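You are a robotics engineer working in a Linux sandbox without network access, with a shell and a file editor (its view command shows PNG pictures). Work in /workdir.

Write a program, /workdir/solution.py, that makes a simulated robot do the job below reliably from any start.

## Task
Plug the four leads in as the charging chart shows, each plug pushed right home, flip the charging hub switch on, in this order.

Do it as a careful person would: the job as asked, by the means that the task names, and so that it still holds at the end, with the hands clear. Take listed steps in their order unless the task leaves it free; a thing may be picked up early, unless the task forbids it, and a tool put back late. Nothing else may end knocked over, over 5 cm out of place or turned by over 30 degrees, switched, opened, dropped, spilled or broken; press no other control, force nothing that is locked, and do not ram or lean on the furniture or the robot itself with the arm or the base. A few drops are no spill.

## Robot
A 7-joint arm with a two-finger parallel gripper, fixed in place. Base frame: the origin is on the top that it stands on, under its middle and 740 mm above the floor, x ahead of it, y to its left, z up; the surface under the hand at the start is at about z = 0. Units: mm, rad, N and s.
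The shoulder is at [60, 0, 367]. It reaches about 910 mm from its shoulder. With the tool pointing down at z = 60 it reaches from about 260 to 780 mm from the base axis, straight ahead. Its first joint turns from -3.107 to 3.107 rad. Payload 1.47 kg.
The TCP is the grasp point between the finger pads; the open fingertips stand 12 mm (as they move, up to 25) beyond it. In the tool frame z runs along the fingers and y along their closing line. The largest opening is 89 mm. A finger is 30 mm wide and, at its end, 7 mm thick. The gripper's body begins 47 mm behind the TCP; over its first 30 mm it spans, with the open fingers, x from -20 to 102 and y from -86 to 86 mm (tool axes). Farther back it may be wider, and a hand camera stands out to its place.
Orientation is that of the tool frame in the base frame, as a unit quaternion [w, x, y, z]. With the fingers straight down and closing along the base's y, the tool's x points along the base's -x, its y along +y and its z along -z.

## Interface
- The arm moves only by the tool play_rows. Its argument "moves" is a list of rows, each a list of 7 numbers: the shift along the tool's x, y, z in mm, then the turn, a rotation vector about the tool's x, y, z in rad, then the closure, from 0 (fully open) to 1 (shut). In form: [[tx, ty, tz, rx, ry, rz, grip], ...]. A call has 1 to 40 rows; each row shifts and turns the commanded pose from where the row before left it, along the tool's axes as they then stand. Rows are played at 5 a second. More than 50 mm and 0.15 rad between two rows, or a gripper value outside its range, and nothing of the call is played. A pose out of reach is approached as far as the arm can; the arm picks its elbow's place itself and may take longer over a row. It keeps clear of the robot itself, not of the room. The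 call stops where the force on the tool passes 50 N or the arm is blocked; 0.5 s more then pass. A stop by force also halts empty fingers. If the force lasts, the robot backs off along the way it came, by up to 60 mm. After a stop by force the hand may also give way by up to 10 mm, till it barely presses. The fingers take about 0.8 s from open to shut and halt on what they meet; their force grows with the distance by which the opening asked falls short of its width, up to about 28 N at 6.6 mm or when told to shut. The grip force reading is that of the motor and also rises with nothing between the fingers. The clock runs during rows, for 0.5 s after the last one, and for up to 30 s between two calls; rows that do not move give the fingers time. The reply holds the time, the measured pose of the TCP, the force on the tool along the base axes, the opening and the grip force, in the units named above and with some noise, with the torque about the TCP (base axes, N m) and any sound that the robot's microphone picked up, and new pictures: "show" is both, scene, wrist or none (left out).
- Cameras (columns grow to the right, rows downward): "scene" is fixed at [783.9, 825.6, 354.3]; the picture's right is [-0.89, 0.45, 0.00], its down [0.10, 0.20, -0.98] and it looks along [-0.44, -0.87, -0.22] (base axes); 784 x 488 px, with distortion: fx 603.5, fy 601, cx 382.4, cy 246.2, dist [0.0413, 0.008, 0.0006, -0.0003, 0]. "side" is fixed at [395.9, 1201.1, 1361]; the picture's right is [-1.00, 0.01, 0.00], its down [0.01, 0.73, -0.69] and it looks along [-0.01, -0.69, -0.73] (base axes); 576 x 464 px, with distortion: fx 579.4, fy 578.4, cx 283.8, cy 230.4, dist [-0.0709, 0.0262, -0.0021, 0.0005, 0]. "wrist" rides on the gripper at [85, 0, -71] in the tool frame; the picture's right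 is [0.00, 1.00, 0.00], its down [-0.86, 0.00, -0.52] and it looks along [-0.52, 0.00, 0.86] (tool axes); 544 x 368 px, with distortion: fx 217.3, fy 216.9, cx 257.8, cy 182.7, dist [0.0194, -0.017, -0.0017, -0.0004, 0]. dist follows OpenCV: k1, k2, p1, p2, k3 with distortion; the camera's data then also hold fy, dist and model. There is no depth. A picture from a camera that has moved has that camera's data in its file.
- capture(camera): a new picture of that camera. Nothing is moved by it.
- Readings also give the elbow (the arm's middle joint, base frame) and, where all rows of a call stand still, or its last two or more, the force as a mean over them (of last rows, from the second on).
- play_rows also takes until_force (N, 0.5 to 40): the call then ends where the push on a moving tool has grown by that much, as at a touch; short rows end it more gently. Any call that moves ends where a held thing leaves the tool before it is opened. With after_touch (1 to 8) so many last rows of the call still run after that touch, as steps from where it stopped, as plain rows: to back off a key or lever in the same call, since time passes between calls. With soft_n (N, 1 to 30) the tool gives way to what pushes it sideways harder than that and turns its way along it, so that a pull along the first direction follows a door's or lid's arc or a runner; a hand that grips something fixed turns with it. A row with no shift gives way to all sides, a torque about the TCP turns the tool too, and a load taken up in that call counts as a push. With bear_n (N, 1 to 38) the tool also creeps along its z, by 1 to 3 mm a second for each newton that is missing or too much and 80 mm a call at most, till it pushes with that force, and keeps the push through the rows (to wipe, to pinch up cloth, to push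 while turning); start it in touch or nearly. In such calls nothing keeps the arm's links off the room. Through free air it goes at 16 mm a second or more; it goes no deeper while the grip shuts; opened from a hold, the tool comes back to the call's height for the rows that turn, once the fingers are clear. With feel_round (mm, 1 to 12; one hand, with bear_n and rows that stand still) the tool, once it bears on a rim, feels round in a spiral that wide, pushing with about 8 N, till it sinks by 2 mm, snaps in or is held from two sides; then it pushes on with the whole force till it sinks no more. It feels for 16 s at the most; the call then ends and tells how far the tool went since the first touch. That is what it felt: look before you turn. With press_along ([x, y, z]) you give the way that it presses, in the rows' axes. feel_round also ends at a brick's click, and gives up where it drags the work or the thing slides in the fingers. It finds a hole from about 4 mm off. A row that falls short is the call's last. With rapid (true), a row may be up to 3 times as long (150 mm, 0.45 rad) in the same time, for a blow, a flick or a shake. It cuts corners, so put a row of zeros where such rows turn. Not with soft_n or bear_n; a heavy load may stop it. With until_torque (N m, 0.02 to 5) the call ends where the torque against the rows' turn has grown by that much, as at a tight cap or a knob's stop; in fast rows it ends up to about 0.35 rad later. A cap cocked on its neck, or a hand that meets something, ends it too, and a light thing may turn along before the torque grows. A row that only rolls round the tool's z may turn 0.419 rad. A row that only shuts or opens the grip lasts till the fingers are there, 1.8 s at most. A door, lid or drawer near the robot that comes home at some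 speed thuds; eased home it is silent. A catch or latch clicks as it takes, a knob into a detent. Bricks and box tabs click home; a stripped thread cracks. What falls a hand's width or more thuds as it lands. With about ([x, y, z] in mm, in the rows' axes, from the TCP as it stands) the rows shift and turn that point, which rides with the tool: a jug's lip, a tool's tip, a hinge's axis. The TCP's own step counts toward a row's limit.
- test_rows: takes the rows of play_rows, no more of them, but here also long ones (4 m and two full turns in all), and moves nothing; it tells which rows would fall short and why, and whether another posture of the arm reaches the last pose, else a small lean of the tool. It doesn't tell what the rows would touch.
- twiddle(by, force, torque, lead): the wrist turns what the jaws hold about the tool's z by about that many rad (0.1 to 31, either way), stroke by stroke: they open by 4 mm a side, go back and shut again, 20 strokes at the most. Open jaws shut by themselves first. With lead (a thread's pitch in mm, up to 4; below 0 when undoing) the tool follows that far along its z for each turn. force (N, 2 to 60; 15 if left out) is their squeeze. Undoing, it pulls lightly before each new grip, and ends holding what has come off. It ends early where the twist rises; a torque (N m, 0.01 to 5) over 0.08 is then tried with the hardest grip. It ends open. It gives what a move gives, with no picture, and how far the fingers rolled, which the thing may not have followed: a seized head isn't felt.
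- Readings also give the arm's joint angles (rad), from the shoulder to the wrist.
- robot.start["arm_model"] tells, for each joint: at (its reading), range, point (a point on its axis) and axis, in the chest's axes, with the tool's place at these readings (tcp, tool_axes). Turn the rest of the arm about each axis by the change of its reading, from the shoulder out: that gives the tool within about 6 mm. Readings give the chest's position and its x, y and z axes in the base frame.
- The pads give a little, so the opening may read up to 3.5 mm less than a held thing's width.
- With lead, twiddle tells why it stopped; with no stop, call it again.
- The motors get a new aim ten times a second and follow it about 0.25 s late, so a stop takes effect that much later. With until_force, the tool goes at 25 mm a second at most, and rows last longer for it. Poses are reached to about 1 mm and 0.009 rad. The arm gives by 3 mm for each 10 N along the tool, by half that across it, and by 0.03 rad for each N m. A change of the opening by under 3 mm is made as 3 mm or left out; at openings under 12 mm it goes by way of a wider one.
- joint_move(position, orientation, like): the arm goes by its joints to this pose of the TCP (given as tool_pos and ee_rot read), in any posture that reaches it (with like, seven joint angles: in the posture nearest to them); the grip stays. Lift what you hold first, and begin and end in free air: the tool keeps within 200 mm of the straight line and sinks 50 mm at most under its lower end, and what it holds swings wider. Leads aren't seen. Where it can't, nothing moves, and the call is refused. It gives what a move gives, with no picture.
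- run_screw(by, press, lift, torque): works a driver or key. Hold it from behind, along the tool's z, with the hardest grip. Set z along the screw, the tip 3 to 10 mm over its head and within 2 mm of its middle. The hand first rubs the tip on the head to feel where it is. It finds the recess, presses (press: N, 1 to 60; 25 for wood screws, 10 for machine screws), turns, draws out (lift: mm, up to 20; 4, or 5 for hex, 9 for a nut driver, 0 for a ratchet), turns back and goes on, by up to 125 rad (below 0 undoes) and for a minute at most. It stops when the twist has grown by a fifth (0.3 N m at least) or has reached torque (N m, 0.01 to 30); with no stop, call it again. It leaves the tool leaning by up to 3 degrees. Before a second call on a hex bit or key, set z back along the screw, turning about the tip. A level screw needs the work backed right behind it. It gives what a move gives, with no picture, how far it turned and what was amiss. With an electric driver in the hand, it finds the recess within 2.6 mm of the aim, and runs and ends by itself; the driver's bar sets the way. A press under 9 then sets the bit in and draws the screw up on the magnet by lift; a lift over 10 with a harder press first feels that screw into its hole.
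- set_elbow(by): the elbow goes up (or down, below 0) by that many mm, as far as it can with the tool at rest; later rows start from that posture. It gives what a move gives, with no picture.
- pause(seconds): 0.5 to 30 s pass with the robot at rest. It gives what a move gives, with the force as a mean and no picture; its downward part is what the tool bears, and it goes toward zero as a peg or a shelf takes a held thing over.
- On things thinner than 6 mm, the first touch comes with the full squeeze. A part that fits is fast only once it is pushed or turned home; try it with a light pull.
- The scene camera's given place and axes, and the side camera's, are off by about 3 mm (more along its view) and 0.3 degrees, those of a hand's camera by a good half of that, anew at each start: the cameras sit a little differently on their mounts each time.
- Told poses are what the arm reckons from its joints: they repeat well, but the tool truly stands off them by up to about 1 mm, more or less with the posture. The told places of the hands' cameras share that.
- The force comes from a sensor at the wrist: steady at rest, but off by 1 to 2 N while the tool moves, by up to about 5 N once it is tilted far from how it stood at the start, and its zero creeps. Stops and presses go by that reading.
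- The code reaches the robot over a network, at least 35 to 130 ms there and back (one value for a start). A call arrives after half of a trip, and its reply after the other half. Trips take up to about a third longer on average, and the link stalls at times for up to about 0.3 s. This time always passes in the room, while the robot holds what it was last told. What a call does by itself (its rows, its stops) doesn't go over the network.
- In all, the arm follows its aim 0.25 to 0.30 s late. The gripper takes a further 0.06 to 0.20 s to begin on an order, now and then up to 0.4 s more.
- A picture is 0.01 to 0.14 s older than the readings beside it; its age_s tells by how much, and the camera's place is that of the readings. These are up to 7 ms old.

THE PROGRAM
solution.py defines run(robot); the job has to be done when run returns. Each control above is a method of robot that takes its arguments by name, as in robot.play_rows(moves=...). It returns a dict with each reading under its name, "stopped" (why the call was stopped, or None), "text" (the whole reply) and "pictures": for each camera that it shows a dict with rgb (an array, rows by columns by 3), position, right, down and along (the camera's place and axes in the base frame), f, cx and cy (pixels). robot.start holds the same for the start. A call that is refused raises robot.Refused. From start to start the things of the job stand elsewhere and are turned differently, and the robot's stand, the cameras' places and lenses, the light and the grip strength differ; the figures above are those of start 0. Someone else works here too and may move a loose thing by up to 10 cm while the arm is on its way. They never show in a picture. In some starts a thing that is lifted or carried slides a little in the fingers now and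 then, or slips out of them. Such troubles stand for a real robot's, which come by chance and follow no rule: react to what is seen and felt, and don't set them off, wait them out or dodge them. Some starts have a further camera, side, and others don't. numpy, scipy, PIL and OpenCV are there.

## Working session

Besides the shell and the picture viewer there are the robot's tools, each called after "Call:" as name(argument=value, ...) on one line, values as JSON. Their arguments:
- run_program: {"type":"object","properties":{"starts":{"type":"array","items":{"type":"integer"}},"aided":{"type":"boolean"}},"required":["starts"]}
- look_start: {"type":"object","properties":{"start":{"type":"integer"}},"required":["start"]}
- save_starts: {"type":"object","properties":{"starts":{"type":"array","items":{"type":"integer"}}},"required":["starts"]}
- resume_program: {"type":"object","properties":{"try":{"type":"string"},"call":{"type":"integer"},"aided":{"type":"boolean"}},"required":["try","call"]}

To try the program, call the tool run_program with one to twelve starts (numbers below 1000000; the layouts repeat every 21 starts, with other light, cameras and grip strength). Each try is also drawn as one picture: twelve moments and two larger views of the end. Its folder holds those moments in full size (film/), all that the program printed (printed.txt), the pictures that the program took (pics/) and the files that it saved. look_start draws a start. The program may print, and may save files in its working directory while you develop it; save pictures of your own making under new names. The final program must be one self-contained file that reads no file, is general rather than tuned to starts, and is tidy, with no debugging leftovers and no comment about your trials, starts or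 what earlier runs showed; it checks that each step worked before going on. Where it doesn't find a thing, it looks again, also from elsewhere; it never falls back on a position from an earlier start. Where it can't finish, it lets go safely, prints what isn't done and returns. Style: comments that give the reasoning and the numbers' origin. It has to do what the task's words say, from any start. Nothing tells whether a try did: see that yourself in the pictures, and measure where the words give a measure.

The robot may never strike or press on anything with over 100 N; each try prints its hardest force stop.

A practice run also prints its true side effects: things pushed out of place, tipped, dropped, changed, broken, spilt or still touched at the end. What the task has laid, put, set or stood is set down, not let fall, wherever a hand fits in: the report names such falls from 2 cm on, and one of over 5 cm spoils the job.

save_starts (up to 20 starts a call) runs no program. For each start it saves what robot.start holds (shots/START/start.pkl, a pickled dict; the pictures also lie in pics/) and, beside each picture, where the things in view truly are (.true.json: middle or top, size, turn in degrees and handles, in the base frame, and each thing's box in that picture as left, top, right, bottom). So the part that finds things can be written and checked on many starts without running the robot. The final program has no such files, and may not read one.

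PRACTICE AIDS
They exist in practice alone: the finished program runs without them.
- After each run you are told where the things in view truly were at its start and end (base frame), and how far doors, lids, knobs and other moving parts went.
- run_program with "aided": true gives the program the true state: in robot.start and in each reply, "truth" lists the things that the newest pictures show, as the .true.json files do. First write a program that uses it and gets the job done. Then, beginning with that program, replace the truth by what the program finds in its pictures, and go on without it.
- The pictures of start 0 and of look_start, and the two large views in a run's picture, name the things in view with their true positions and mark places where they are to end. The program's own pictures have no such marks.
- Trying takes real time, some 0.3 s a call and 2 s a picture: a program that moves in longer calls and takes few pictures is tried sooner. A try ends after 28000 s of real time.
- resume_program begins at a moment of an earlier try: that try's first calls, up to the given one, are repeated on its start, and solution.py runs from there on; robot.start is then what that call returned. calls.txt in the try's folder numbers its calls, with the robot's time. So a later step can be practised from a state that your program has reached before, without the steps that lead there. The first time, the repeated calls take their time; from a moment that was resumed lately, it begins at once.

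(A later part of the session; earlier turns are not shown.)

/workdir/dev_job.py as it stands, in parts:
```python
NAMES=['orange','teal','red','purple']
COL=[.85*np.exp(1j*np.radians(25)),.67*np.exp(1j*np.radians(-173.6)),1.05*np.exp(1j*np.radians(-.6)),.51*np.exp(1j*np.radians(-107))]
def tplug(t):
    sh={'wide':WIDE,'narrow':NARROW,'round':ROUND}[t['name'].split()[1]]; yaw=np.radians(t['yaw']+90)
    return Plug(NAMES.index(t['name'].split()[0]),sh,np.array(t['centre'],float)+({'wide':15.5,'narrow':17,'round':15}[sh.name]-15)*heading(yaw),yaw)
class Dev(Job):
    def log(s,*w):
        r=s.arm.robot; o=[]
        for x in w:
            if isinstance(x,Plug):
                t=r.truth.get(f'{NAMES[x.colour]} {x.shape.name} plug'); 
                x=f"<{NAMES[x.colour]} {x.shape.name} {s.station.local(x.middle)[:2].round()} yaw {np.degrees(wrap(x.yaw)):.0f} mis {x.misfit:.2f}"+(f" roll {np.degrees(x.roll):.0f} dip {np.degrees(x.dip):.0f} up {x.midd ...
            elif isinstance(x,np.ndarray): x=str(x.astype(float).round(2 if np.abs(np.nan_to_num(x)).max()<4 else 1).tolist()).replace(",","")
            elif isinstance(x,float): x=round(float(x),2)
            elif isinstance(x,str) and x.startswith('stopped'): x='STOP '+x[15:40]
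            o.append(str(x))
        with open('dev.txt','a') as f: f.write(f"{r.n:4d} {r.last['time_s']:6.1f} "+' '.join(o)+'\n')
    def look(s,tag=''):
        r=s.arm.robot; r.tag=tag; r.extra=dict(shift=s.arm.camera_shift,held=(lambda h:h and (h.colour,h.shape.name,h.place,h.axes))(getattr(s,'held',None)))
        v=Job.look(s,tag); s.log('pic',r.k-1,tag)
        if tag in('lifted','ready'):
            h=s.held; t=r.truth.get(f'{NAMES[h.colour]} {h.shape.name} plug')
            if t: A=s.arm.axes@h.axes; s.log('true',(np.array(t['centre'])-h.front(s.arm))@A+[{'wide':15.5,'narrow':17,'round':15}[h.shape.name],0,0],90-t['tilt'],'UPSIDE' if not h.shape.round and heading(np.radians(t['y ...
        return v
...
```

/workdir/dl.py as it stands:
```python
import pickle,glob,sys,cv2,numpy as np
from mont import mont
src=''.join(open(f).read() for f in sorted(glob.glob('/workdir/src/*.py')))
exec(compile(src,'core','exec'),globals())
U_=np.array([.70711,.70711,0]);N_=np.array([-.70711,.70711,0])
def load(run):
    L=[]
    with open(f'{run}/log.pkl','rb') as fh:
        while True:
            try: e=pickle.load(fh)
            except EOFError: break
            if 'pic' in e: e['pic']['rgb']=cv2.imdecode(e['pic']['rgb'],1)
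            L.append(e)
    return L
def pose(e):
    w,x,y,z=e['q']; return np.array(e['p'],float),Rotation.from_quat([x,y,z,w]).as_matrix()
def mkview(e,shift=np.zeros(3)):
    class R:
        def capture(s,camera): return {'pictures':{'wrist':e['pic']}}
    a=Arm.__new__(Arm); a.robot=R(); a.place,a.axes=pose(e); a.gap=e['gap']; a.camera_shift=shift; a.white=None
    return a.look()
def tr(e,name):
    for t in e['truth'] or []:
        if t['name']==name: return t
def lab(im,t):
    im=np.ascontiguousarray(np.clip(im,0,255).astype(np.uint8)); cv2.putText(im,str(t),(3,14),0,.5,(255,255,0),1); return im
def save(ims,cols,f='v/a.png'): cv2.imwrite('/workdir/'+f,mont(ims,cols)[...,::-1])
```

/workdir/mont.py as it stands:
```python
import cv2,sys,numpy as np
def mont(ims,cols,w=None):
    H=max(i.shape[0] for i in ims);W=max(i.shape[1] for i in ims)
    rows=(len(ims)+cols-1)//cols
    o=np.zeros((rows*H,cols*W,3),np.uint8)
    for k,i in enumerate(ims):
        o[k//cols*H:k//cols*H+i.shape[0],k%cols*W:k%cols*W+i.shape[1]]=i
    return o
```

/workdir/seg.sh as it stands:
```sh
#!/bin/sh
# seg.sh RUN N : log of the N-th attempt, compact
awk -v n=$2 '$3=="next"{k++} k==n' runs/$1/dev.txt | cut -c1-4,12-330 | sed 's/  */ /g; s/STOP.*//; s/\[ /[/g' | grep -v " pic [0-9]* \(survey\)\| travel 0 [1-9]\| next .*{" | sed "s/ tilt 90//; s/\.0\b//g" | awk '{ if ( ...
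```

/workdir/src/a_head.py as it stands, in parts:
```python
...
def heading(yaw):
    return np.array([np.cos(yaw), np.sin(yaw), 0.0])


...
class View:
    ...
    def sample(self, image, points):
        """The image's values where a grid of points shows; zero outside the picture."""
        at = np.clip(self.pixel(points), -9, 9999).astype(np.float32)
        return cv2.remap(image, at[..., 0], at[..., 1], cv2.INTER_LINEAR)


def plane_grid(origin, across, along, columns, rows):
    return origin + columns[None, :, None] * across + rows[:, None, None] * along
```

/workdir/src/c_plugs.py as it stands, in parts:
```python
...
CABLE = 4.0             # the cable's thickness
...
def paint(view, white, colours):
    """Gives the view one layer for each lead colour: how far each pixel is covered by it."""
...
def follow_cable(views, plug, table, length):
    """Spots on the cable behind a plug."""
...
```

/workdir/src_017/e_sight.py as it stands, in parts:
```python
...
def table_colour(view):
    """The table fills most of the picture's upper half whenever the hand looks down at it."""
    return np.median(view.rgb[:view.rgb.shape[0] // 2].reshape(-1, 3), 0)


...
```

View /workdir/v/a.png

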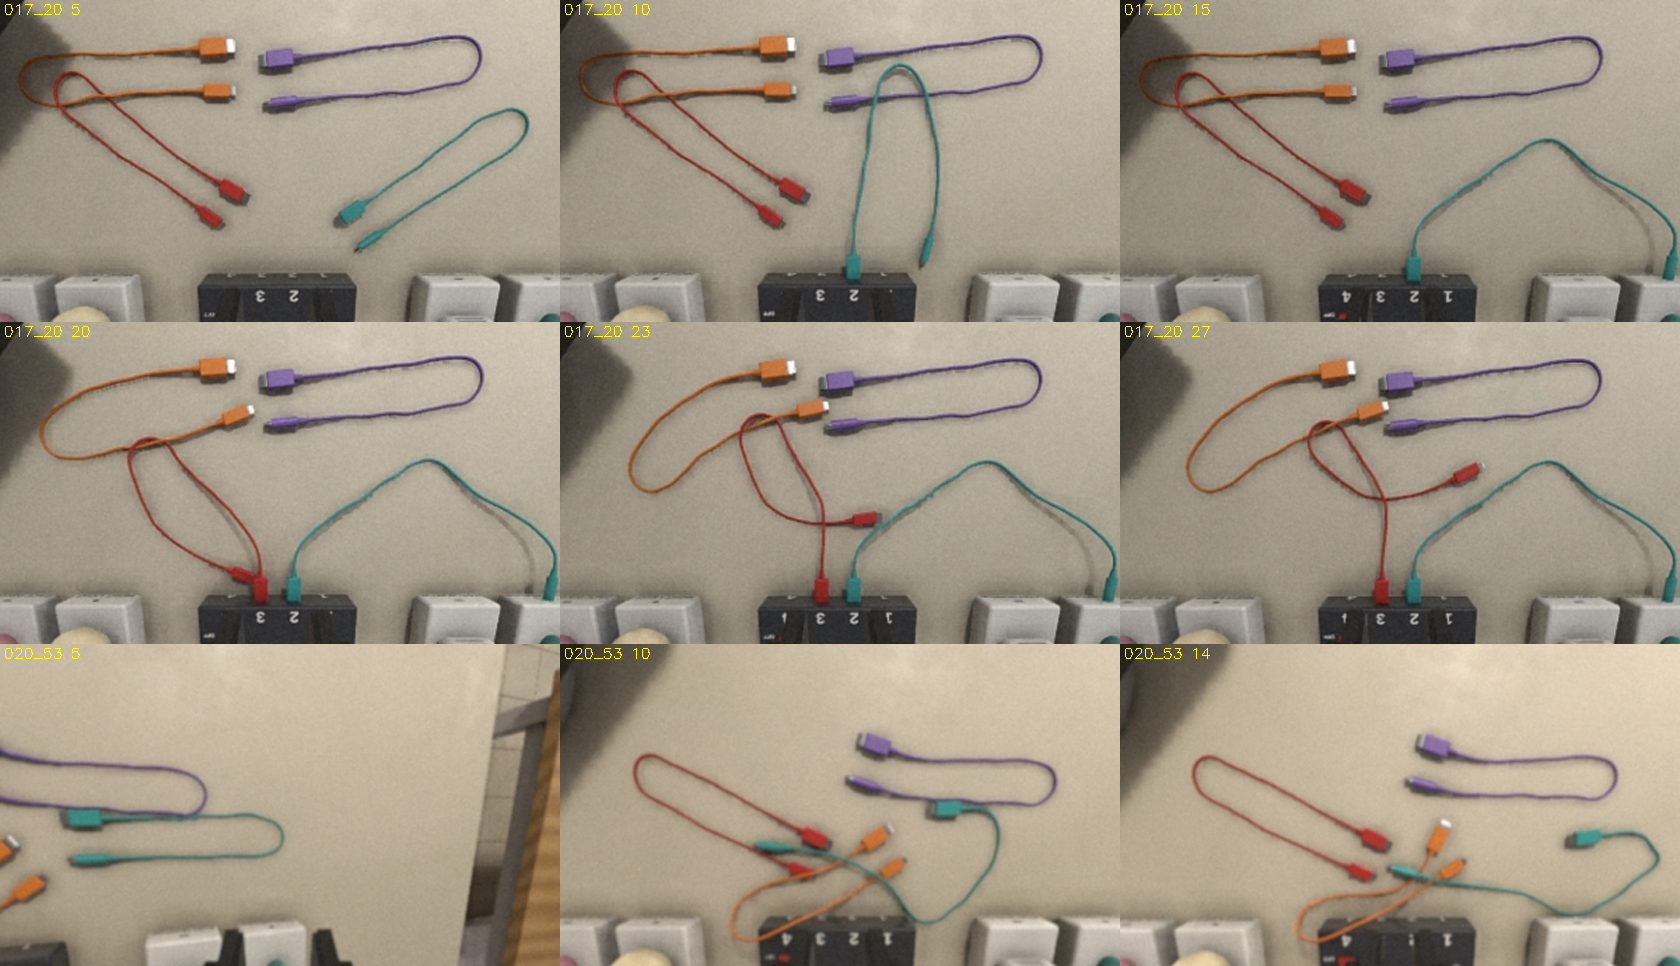

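```bash
cd /workdir && cp -r src src_020 && cat >> src/c_plugs.py <<'E'


def patch_at(view, layer, point, half):
    steps = np.arange(-half, half + 0.1, 0.5)
    return view.sample(layer, plane_grid(point, heading(0), heading(np.pi / 2), steps, steps))


def runs_under(view, point, colour, other):
    """Whether, about this point, the other lead cuts this one in two and so lies on top of it."""
    pieces, _ = ndimage.label(ndimage.binary_opening(patch_at(view, view.layers[colour], point, 22) > 0.4, iterations=1))
    on_top = patch_at(view, view.layers[other], point, 22) > 0.6
    near = [ndimage.distance_transform_edt(pieces != k) < 2.4 * CABLE     # half millimetres
            for k in range(1, pieces.max() + 1) if (pieces == k).sum() > 60]
    return (on_top & (np.sum(near, 0) > 1)).sum() > 12
E
cat > /tmp/u1.py <<'E'
import sys; sys.path.insert(0,'/workdir')
from dl import *
exec(open('/workdir/dev_job.py').read().split('class Dev')[0])
ims=[];seen=set()
for d in sorted(glob.glob('/workdir/runs/020_*')+glob.glob('/workdir/runs/017_*')):
    L=load(d); white=table_colour(mkview(L[0]))
    for i,e in enumerate(L):
        if e['tag']!='top': continue
        v=mkview(e,e['extra']['shift']); paint(v,white,COL)
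        for t in e['truth']:
            if not t['name'].endswith('plug') or t['centre'][2]>20: continue
            p=tplug(t)
            if np.linalg.norm(p.middle[:2]-v.place[:2])>150: continue
            last=-99
            for s in follow_cable([v],p,0,260):
                if np.linalg.norm(s.point[:2]-v.place[:2])>150: break
                for o in range(4):
                    if o!=p.colour and (patch_at(v,v.layers[o],s.point,6)>.6).sum()>30 and s.run>last+25:
                        key=(d,p.colour,o,tuple((s.point[:2]/15).round()))
                        last=s.run
                        if key in seen: continue
                        seen.add(key)
                        u=runs_under(v,s.point,p.colour,o)
                        st=np.arange(-22,22.1,.3); im=v.sample(v.rgb,plane_grid(s.point,heading(0),heading(np.pi/2),st,st))
                        ims.append((u,lab(im,f"{NAMES[p.colour][0]}{'<' if u else '>'}{NAMES[o][0]} {d[-2:]} {i}")))
ims.sort(key=lambda x:not x[0]); print(len(ims),sum(u for u,_ in ims))
save([im for _,im in ims][:96],12)
E
python3 /tmp/u1.py
```

```text
143 62
```

View /workdir/v/a.png

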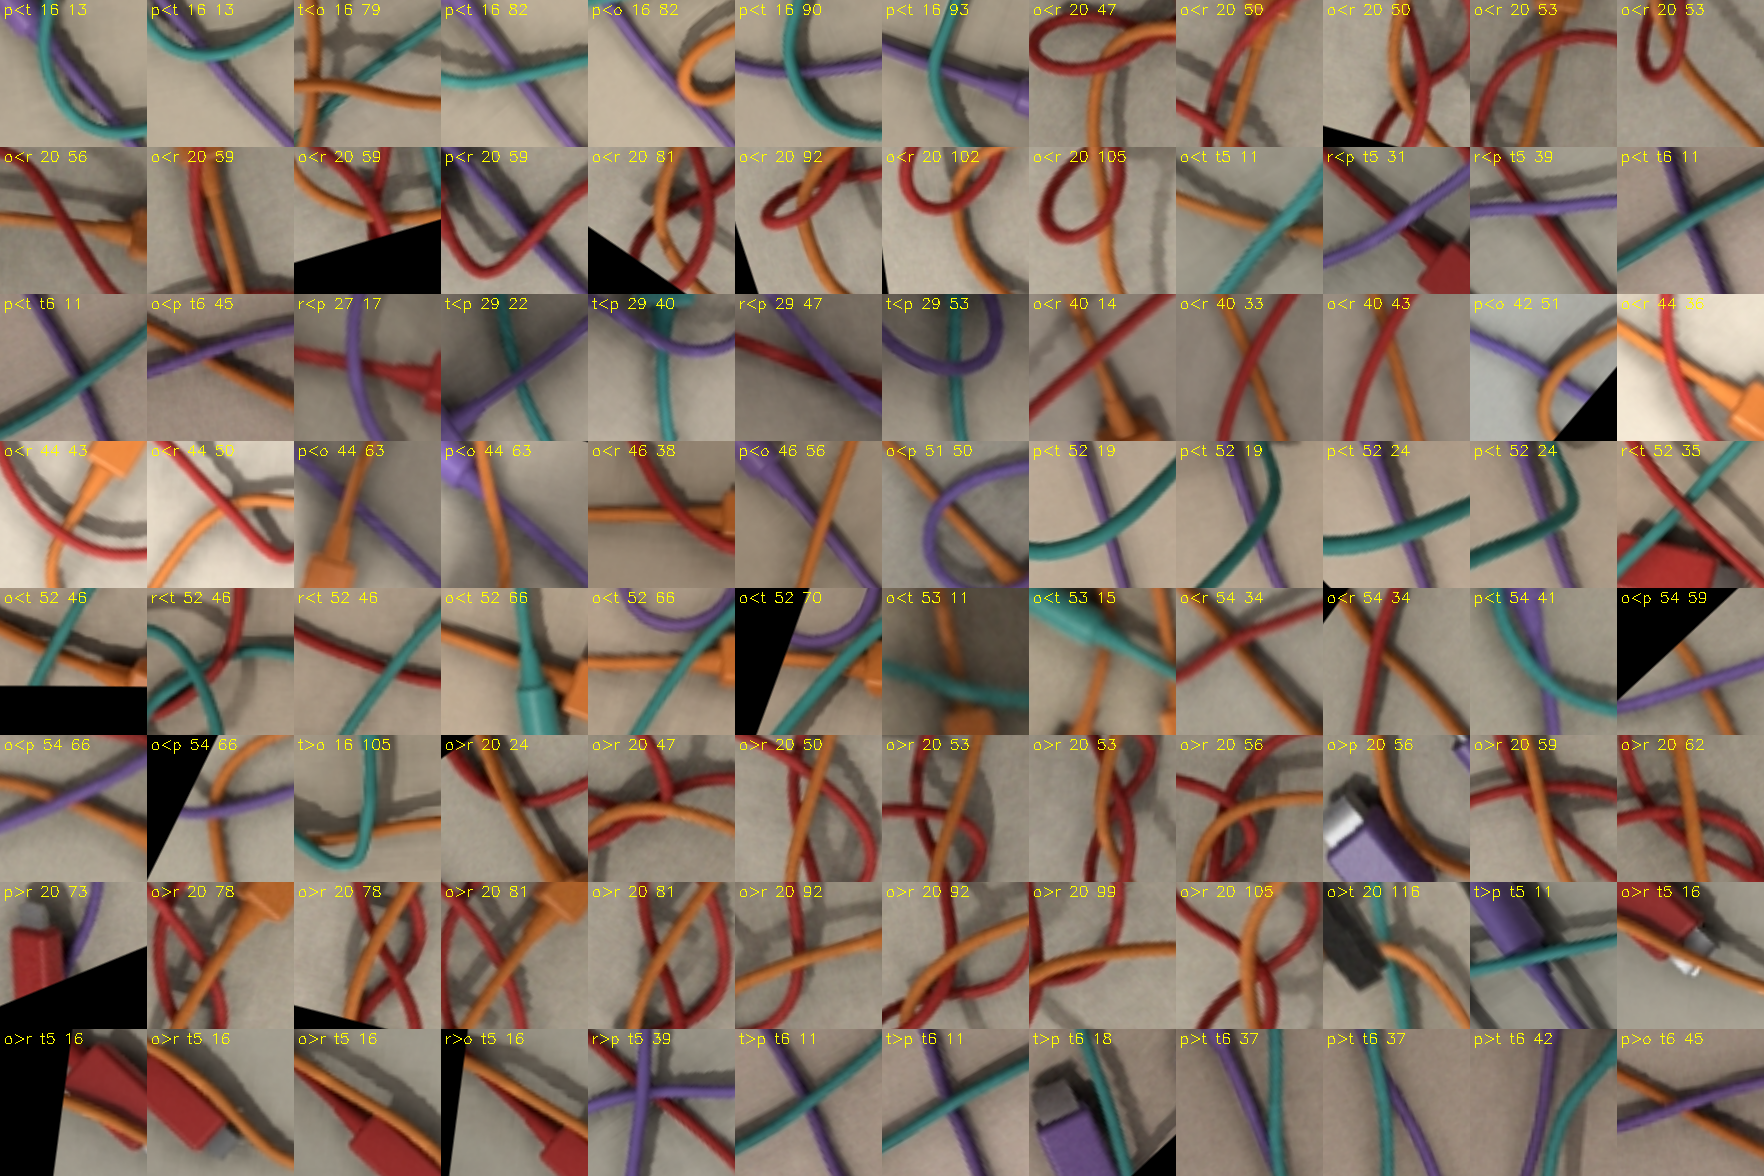

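```bash
cd /workdir && cat > en.py <<'E'
# en.py RUN... : last survey-like picture of each try
from dl import *
ims=[]
for d in sorted(sum([glob.glob(f'runs/{a}_*') for a in sys.argv[1:]],[])):
    L=[e for e in load(d) if e['tag'] in('end',)]
    if L: ims.append(lab(cv2.resize(L[-1]['pic']['rgb'][50:225,30:500],None,fx=1.3,fy=1.3,interpolation=cv2.INTER_CUBIC),d[5:]))
save(ims,3)
E
python3 en.py 017 020
```

```text
(no output)
```

View /workdir/v/a.png

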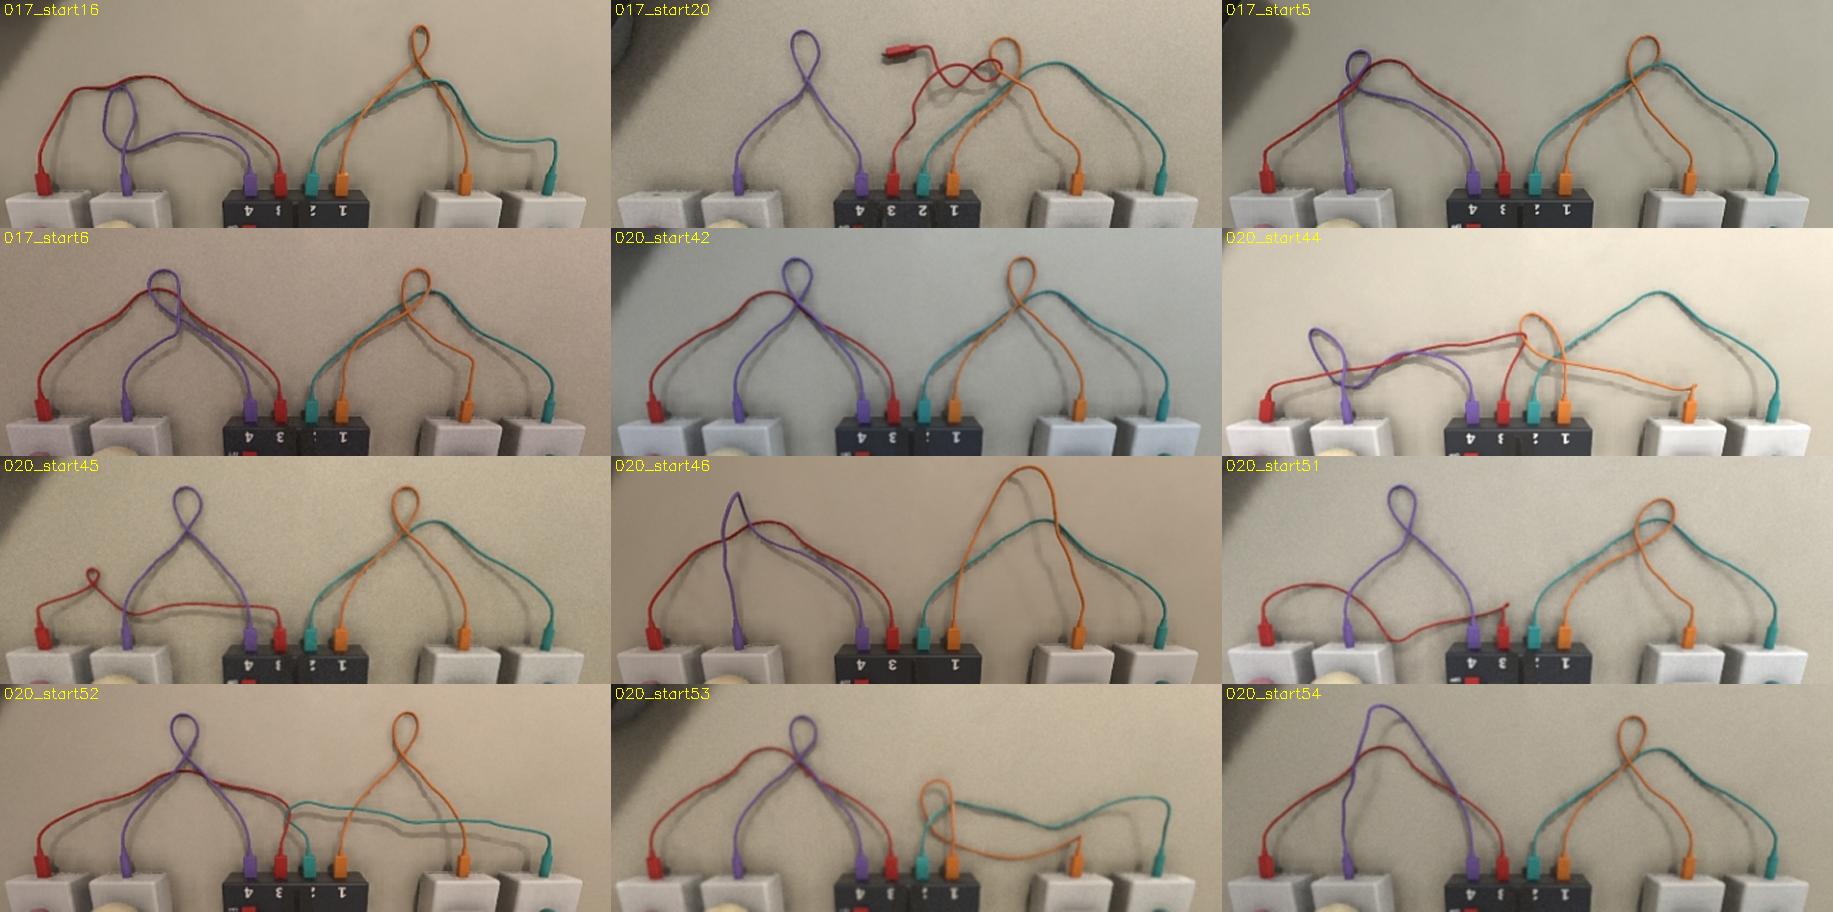

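```bash
cd /workdir && for d in runs/020_*; do n=$(awk '$3=="next"{k++} $3=="caught"{print k}' $d/dev.txt | uniq); for k in $n; do echo "== $d $k"; sh seg.sh ${d#runs/} $k | sed 's/.*| seen/seen/; s/| feel [A-Za-z]* \[[^]]*\] \[[^]]*\]//g' | cut -c1-900; done; done
```

```text
== runs/020_start42 5
seen [0 0 -0.75] | try 0 0 33.62 31.2[0.49,0.07,-0.3] 31.2[-0.85,3.53,1.3] 30.7[-1.3,6.1,2.1] 30.4[-0.2,7.8,0.2] 29.4[-1.6,10.5,3.1] 28.6[-0.4,12.9,1.3] 28.5[-1.7,15.1,2.1] 27.4[-0.8,16.5,2.3] 27.2[-1.1,18.7,0.7] 27.1[-2,21.6,1.6]   | caught True True 27.7[-0.43,0.99,1.8] 27.6[-0.71,3.96,1.1] 27.5[-1.6,6.8,2.3] 27.4[-1.8,11.2,3.1] 27.2[-0.6,11.9,1.3] 26.1[-1.9,14.6,1.8] 23.4[-0.7,14.1,1.5]heard:snap | finish port2 True 
== runs/020_start44 11
seen [0 0 -1.5] | try 0 0 30.91 31.4[0.92,0.78,-0.6] 31.3[-0.42,3.25,-0.8] 31.2[-1.8,6.6,1.3] 31.2[-2.7,9.2,0.6] 31.1[-3,11.8,1.3]   | caught False True | try 0 2 31.02 32.5[0.21,0.64,-0.2] 32.3[-1.06,3.18,0.6] 32.2[-1.1,6,0] 32.1[-2,8.5,1.6] 32[-2.7,11.3,1.6]   | caught False False | try 0 -2 30.76 31.9[0,0.71,0.4] 31.7[0.29,2.55,-0.1] 31.6[-1.1,5.9,1.4] 31.5[-2.3,8.3,1.3] 31.4[-2.7,11.2,1.5]   | caught False True | try -1.8 1 30.87 31.8[0.28,0.28,0.3] 31.7[-0.42,2.69,-0.1] 31.3[-0.8,5.6,1.4] 31.2[-0.3,6.9,0.4] 30.4[0.1,9,0.8] 29.3[-0.7,11.3,1.5] 28.4[-1.2,12.8,1.5] 25.2[0,11.6,1.1]heard:snap | finish baby True 
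== runs/020_start45 5
seen [0 0 0] | try 0 0 32.87 31.9[0.14,-0,0.5] 31.5[-0.42,2.69,0.9] 30.8[0.1,4.7,1] 29.8[-0.4,7.2,1.8] 29.6[-0.3,9.5,2.1] 29.3[-0.9,12.5,2.7] 27.9[-2.2,14.4,2.2] 26.8[-1.4,15.6,2] 26.7[-2.6,19.1,3.1]   | caught True True 27.4[-0.07,0.21,0] 27.4[-0.98,2.97,1.1] 27.2[-1.7,5.9,1.8] 27.1[-1.6,10,2.4] 27[-0.5,11.4,0.6] 26.9[-2.3,15.6,2] 26.9[-3.1,18.6,2.9] 22.7[-0,16.2,-1.1]heard:snap | finish port2 True 
== runs/020_start51 3
seen [0.25 -0 -0.75] | try 0 0 33.4 32.8[0.35,0.21,0] 32.7[0.29,2.69,0.9] 32.3[0.3,5.9,1.9] 31.7[-1.2,10.7,4.3] 30.3[-1.2,11.8,4.4] 29.7[-1.1,14.7,3.3] 29[0.1,16.2,1.9] 28.9[-1.4,19.7,3]   | caught True True 29.4[0.07,0.35,-0.1] 29.4[-1.3,4,1.8] 29.2[-1.2,8,3.1] 29[-0.5,11.3,2.5] 29[-0.5,13.2,2.6] 28.9[-0.9,17.4,3.9] 25[0,14.6,0.4]heard:snap | finish port3 True 
== runs/020_start51 7
seen [-0.25 -0 -1.5] | try 0 0 34.73 34.2[0.42,-0.28,-0.3] 34.1[-0.98,3.82,1.6] 33.6[0.2,5.9,1.2] 32.6[-0.5,8.6,2.4] 31.6[-0.6,10.8,2.5] 30.9[-1.8,14,3.8] 30.7[-2.2,16.2,4.5] 29.9[-2.9,19.3,4.6]   | caught True True 30.4[0.07,0.49,0.1] 30.2[-0.77,3.33,-1.6] 30.2[-1.3,7.6,2.1] 30.1[-2.3,10.5,3.2] 30[-2.4,14.4,4.4] 29.8[-1.7,17.9,2.3] 29.5[-2.7,20.9,3.9] 25.8[-0.5,17.7,1.3]heard:snap | finish night True 
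== runs/020_start51 10
seen [0 0 -1.25] | try 0 0 31.04 31.1[-0.28,0.99,0.5] 31.1[0.29,3.53,0.6] 31[-2,6.1,2.2] 30.6[-0.7,7.6,0.7] 30.4[-1.5,10.5,1.4] 30.2[-3.6,12.8,2.7]   | caught False True | try 0 2 30.93 30.5[0.99,-0.99,-1.7] 30.4[0.5,1.91,-1.7] 30.3[-2,5.2,0.8] 30.1[-1.7,7.8,0.3] 30[-3.2,10.6,2.6] 27.3[-0.8,9.6,0.1] 24.7[-1.2,9.5,-0.2]heard:snap | finish baby True #67 | check port1 0.37 0.1 0.08 | check port2 -0.37 0.38 0.09 | check port3 0.69 0.3 0.05 | check port4 -4.07 0.03 0.23 #68 | check baby 0.74 -0.3 0.03 | check tooth -0.47 0.65 0.02 | travel 80 1 | travel 110 1 #69 | check face 2.83 0.1 0.02 | check night 0.17 0.06 0.02 #70 | rocker 435 | switch [-0.19 0.37 -0.72] [0.5 0.2 -0.1] | switch [-0.19 0.37 -0.92] [-0.4 -0.2 2.4] | switch [-0.26 1.01 -1.72] [-1.2 -0.1 3.1] | switch [0.52 0.23 -3.82] [-0.1 0 -0.4] heard: click | switch [0.3 0.3 -4] [-0.9 -0.7 2.3] heard: click | switch [0.3 0.3 -4] [-2.
== runs/020_start52 16
seen [-0.25 0 -1.5] | try 0 0 31.01 30.4[0.14,0.57,-0.2] 30.4[1.84,1.84,-0.3] 30.3[-1.8,6.1,1.7] 30.2[-2.8,8.1,1.3] 30.1[-1.1,9.4,0.7] 29.9[-2.6,12,1.8]   | caught False True | try 0 2 31.14 31.7[1.34,-0.5,-2.4] 31.6[-0.71,2.83,-1.2] 30.5[-2,4.8,0.4] 30.1[-2,7.2,0.9] 29.9[-1.1,8.5,-0.2] 29.5[-2,11.5,1.5] 29.3[-2.6,13.5,1.4] 28.2[-0.9,13.6,0.6] 25.9[-0.8,13.7,0.2]heard:snap | finish baby True 
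== runs/020_start53 7
seen [0.5 -0 -1.25] | try 0 0 30.77 30.3[0.28,0.99,0] 30.2[0.35,3.32,0] 30.1[-0.6,6.6,0.6] 29.9[-1.1,8.9,1] 29.7[-1.8,11.2,1.7]   | caught False False | try 0 2 30.77 31.2[0.71,0.28,0.3] 30.9[-0.92,2.33,0.9] 29.8[-0.1,5.1,0.6] 29.5[-0.4,5.9,-0.3] 28.8[-0.8,8.3,0] 28.6[-1.3,11,0.2] 28.5[-2.7,13.4,2.2] 27.6[-2,15,0.7] 26.8[-2.7,17.3,1.2] 23.4[0.6,15.3,-0.3]heard:snap | finish baby True 
== runs/020_start53 11
seen [0 0 -0.75] | try 0 0 34.02 34.2[0.64,0.07,0.6] 33.2[0.14,2.4,3.4] 32.9[1.13,3.68,1.7] 31.9[0,6.6,2.4] 31.3[-0.1,9,2.7] 31.2[-1.4,12.4,4] 29.3[-1.1,12.8,3.6] 29[-0.6,14.8,2.1] 28.8[-1.3,19,3.1]   | caught True True 29.4[-0.14,0.28,-0.2] 29.4[-0.35,3.46,0.6] 29.3[-1.1,7.4,1.7] 29.2[-1.2,10.4,2.2] 29[-2.7,13.2,3.4] 28.9[-0.7,16.1,3.2] 28.8[-0.8,19.7,1.5] 24.7[0.1,16.8,-0.1]heard:snap | finish port3 True 
== runs/020_start53 13
seen [0 0 -0.25] | try 0 0 34.74 35.1[0.14,-0.28,0.1] 34.9[-0.35,3.46,1.2] 34.3[-1.8,5.2,2.2] 33.7[-1.1,7.6,2.1] 32.6[-1.1,9.5,3.3] 31.8[-2.8,12.3,3.7] 31.1[-2.8,15.4,2.7] 30.8[-1.9,16.9,2.6] 29.7[-2,19.4,2.4]   | caught True True 30.3[-0.42,0.57,0.6] 30.3[-0.71,3.39,0.2] 30.1[-2.1,7.9,1.6] 30.1[-3.6,10.8,3.4] 29.8[-2.2,14.1,3.5] 29.6[-3.5,16.9,2] 29.3[-4.4,21.1,3.2] 26.8[-3.6,21,2.4] 25.3[-3.2,22.4,4.3]heard:snap | finish night True #81 | check port1 0.49 0.43 0.1 | check port2 0.67 0.79 0.08 | check port3 0.73 -0.64 0.06 | check port4 -3.65 -0.43 0.2 #82 | check baby 0.6 -0.07 0.04 | check tooth -0.6 0.61 0.03 | travel 80 1 | travel 110 1 #83 | check face 1.85 0.16 0.02 | check night 0.92 0.19 0.03 #84 | rocker 429 | switch [0.44 -0.18 -0.92] [-0.5 -1.9 1.3] | switch [0.51 -0.11 -1.02] [-1.2 -2.3 3.6] | switch [0.37 0.32 -2.22] [-1.5 -1.5 3.7] | switch [-0.9 -0.1 -4.1] [-0.5 -2.2 1.8] 
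```

```bash
cd /workdir && cat > st4.py <<'E'
# first-try statistics per socket: true height of the tip at 'ready', and which search spot took it
from dl import *
import re
exec(open('dev_job.py').read().split('class Dev')[0])
rows={}
for d in sorted(sum([glob.glob(f'runs/{a}_*') for a in sys.argv[1:]],[])):
    L=load(d); name=None; cur=None
    for l in open(d+'/dev.txt'):
        w=l.split()
        if len(w)<3: continue
        if w[2]=='next': name=w[3]
        if w[2]=='pic' and w[4]=='ready':
            e=L[int(w[3])]; c,sh,hp,ha=e['extra']['held']; t=tr(e,f'{NAMES[c]} {sh} plug'); P,A=pose(e)
            dip=np.radians(90-t['tilt']) if t and 'tilt' in t else 0
            cur=[d[-2:],None if not t else round(np.mean(t['foot_top_z'])-21*np.sin(dip),1),round(np.degrees(dip)),round((P+A@hp)[2],1),[]]
        if w[2]=='try' and cur:
            if not cur[4]: rows.setdefault(name,[]).append(cur)
            cur[4].append((w[3],w[4]))
for n,r in sorted(rows.items()):
    print(n,' | '.join(f"{a}: {z} d{dp} aim{za}"+(f" x{len(t)} {t[-1][0]},{t[-1][1]}" if len(t)>1 else '') for a,z,dp,za,t in r))
E
python3 st4.py 017 020
```

```text
baby 16: 27.5 d0 aim27.6 x2 0,2 | 20: 28.6 d1 aim29.8 | t5: 29.5 d0 aim29.6 | t6: 30.5 d0 aim30.4 x2 0,2 | 42: 27.5 d0 aim28.4 | 44: 30.4 d-1 aim29.6 x4 -1.8,1 | 45: 27.5 d0 aim29.3 | 46: 28.0 d0 aim28.7 | 51: 30.5 d0 aim30.0 x2 0,2 | 52: 29.4 d3 aim29.0 x2 0,2 | 53: 27.8 d2 aim30.0 x2 0,2 | 54: 29.5 d0 aim30.1
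face 16: 27.6 d1 aim29.4 | 20: 30.5 d0 aim30.2 | t5: 29.5 d0 aim30.0 | t6: 29.5 d0 aim29.6 | 42: 30.5 d0 aim30.4 | 44: 30.9 d3 aim31.5 | 45: 32.0 d0 aim31.3 | 46: 28.8 d2 aim29.1 | 51: 28.5 d0 aim28.3 | 52: 29.6 d1 aim29.5 | 53: 30.5 d0 aim30.2 | 54: 29.5 d0 aim30.0
night 16: 28.8 d2 aim29.1 | 20: 30.0 d0 aim30.6 | t5: 29.0 d0 aim29.3 | t6: 29.0 d0 aim30.2 | 27: 30.0 d0 aim30.0 | 29: 28.0 d0 aim29.1 | 42: 29.0 d0 aim29.3 | 44: 26.8 d2 aim27.5 | 45: 29.4 d-1 aim30.3 | 46: 30.0 d0 aim30.4 | 51: 29.5 d0 aim28.8 | 52: 28.0 d0 aim28.0 | 53: 31.0 d0 aim30.8 | 54: 28.5 d0 aim29.0
port1 16: 28.5 d0 aim28.7 | 20: 29.0 d0 aim30.2 | t5: 30.0 d0 aim29.4 | t6: 30.5 d0 aim30.7 | 42: 30.1 d-3 aim30.0 | 44: 30.0 d0 aim29.4 | 45: 30.0 d0 aim30.8 | 46: 29.0 d0 aim30.8 | 51: 31.0 d0 aim30.6 | 52: 30.0 d0 aim30.1 | 53: 29.0 d0 aim28.7 | 54: 28.5 d0 aim29.9
port2 16: 29.0 d0 aim30.0 | 20: 29.0 d0 aim30.2 | t5: 28.4 d-1 aim29.0 | t6: 30.5 d0 aim29.8 | 42: 30.0 d0 aim30.4 | 44: 29.5 d0 aim29.5 | 45: 29.0 d0 aim29.8 | 46: 30.0 d0 aim30.2 | 51: 29.0 d0 aim29.0 | 52: 29.0 d0 aim30.0 | 53: 29.0 d0 aim30.5 | 54: 29.6 d-3 aim29.3
port3 16: 29.0 d0 aim29.6 | 20: 29.0 d0 aim29.0 | t5: 30.0 d0 aim29.7 | t6: 29.5 d0 aim29.5 | 28: 29.4 d-1 aim29.5 | 40: 31.0 d0 aim30.7 | 42: 28.0 d0 aim28.8 | 44: 30.7 d-2 aim29.7 | 45: 30.0 d0 aim29.4 | 46: 30.6 d-3 aim29.8 | 51: 30.0 d0 aim30.1 | 52: 29.3 d2 aim30.0 | 53: 28.5 d0 aim29.6 | 54: 29.5 d0 aim29.5
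port4 16: 29.0 d0 aim29.6 | 20: 29.5 d0 aim29.8 | t5: 30.5 d0 aim30.3 | t6: 29.5 d0 aim29.6 | 42: 29.0 d0 aim29.3 | 44: 29.0 d0 aim29.0 | 45: 28.0 d0 aim29.2 | 46: 28.5 d0 aim28.9 | 51: 29.5 d0 aim29.7 | 52: 29.5 d0 aim29.1 | 53: 28.5 d0 aim28.7 | 54: 30.0 d0 aim30.0
tooth 16: 27.6 d8 aim28.5 | 20: 29.5 d0 aim29.5 | t5: 29.0 d0 aim29.5 | t6: 29.6 d1 aim30.2 | 42: 28.1 d1 aim28.7 | 44: 28.5 d0 aim28.2 | 45: 29.0 d0 aim29.1 | 46: 27.5 d0 aim28.8 | 51: 30.5 d0 aim30.0 | 52: 29.9 d-1 aim29.1 | 53: 30.0 d0 aim29.9 | 54: 28.5 d0 aim28.7
```

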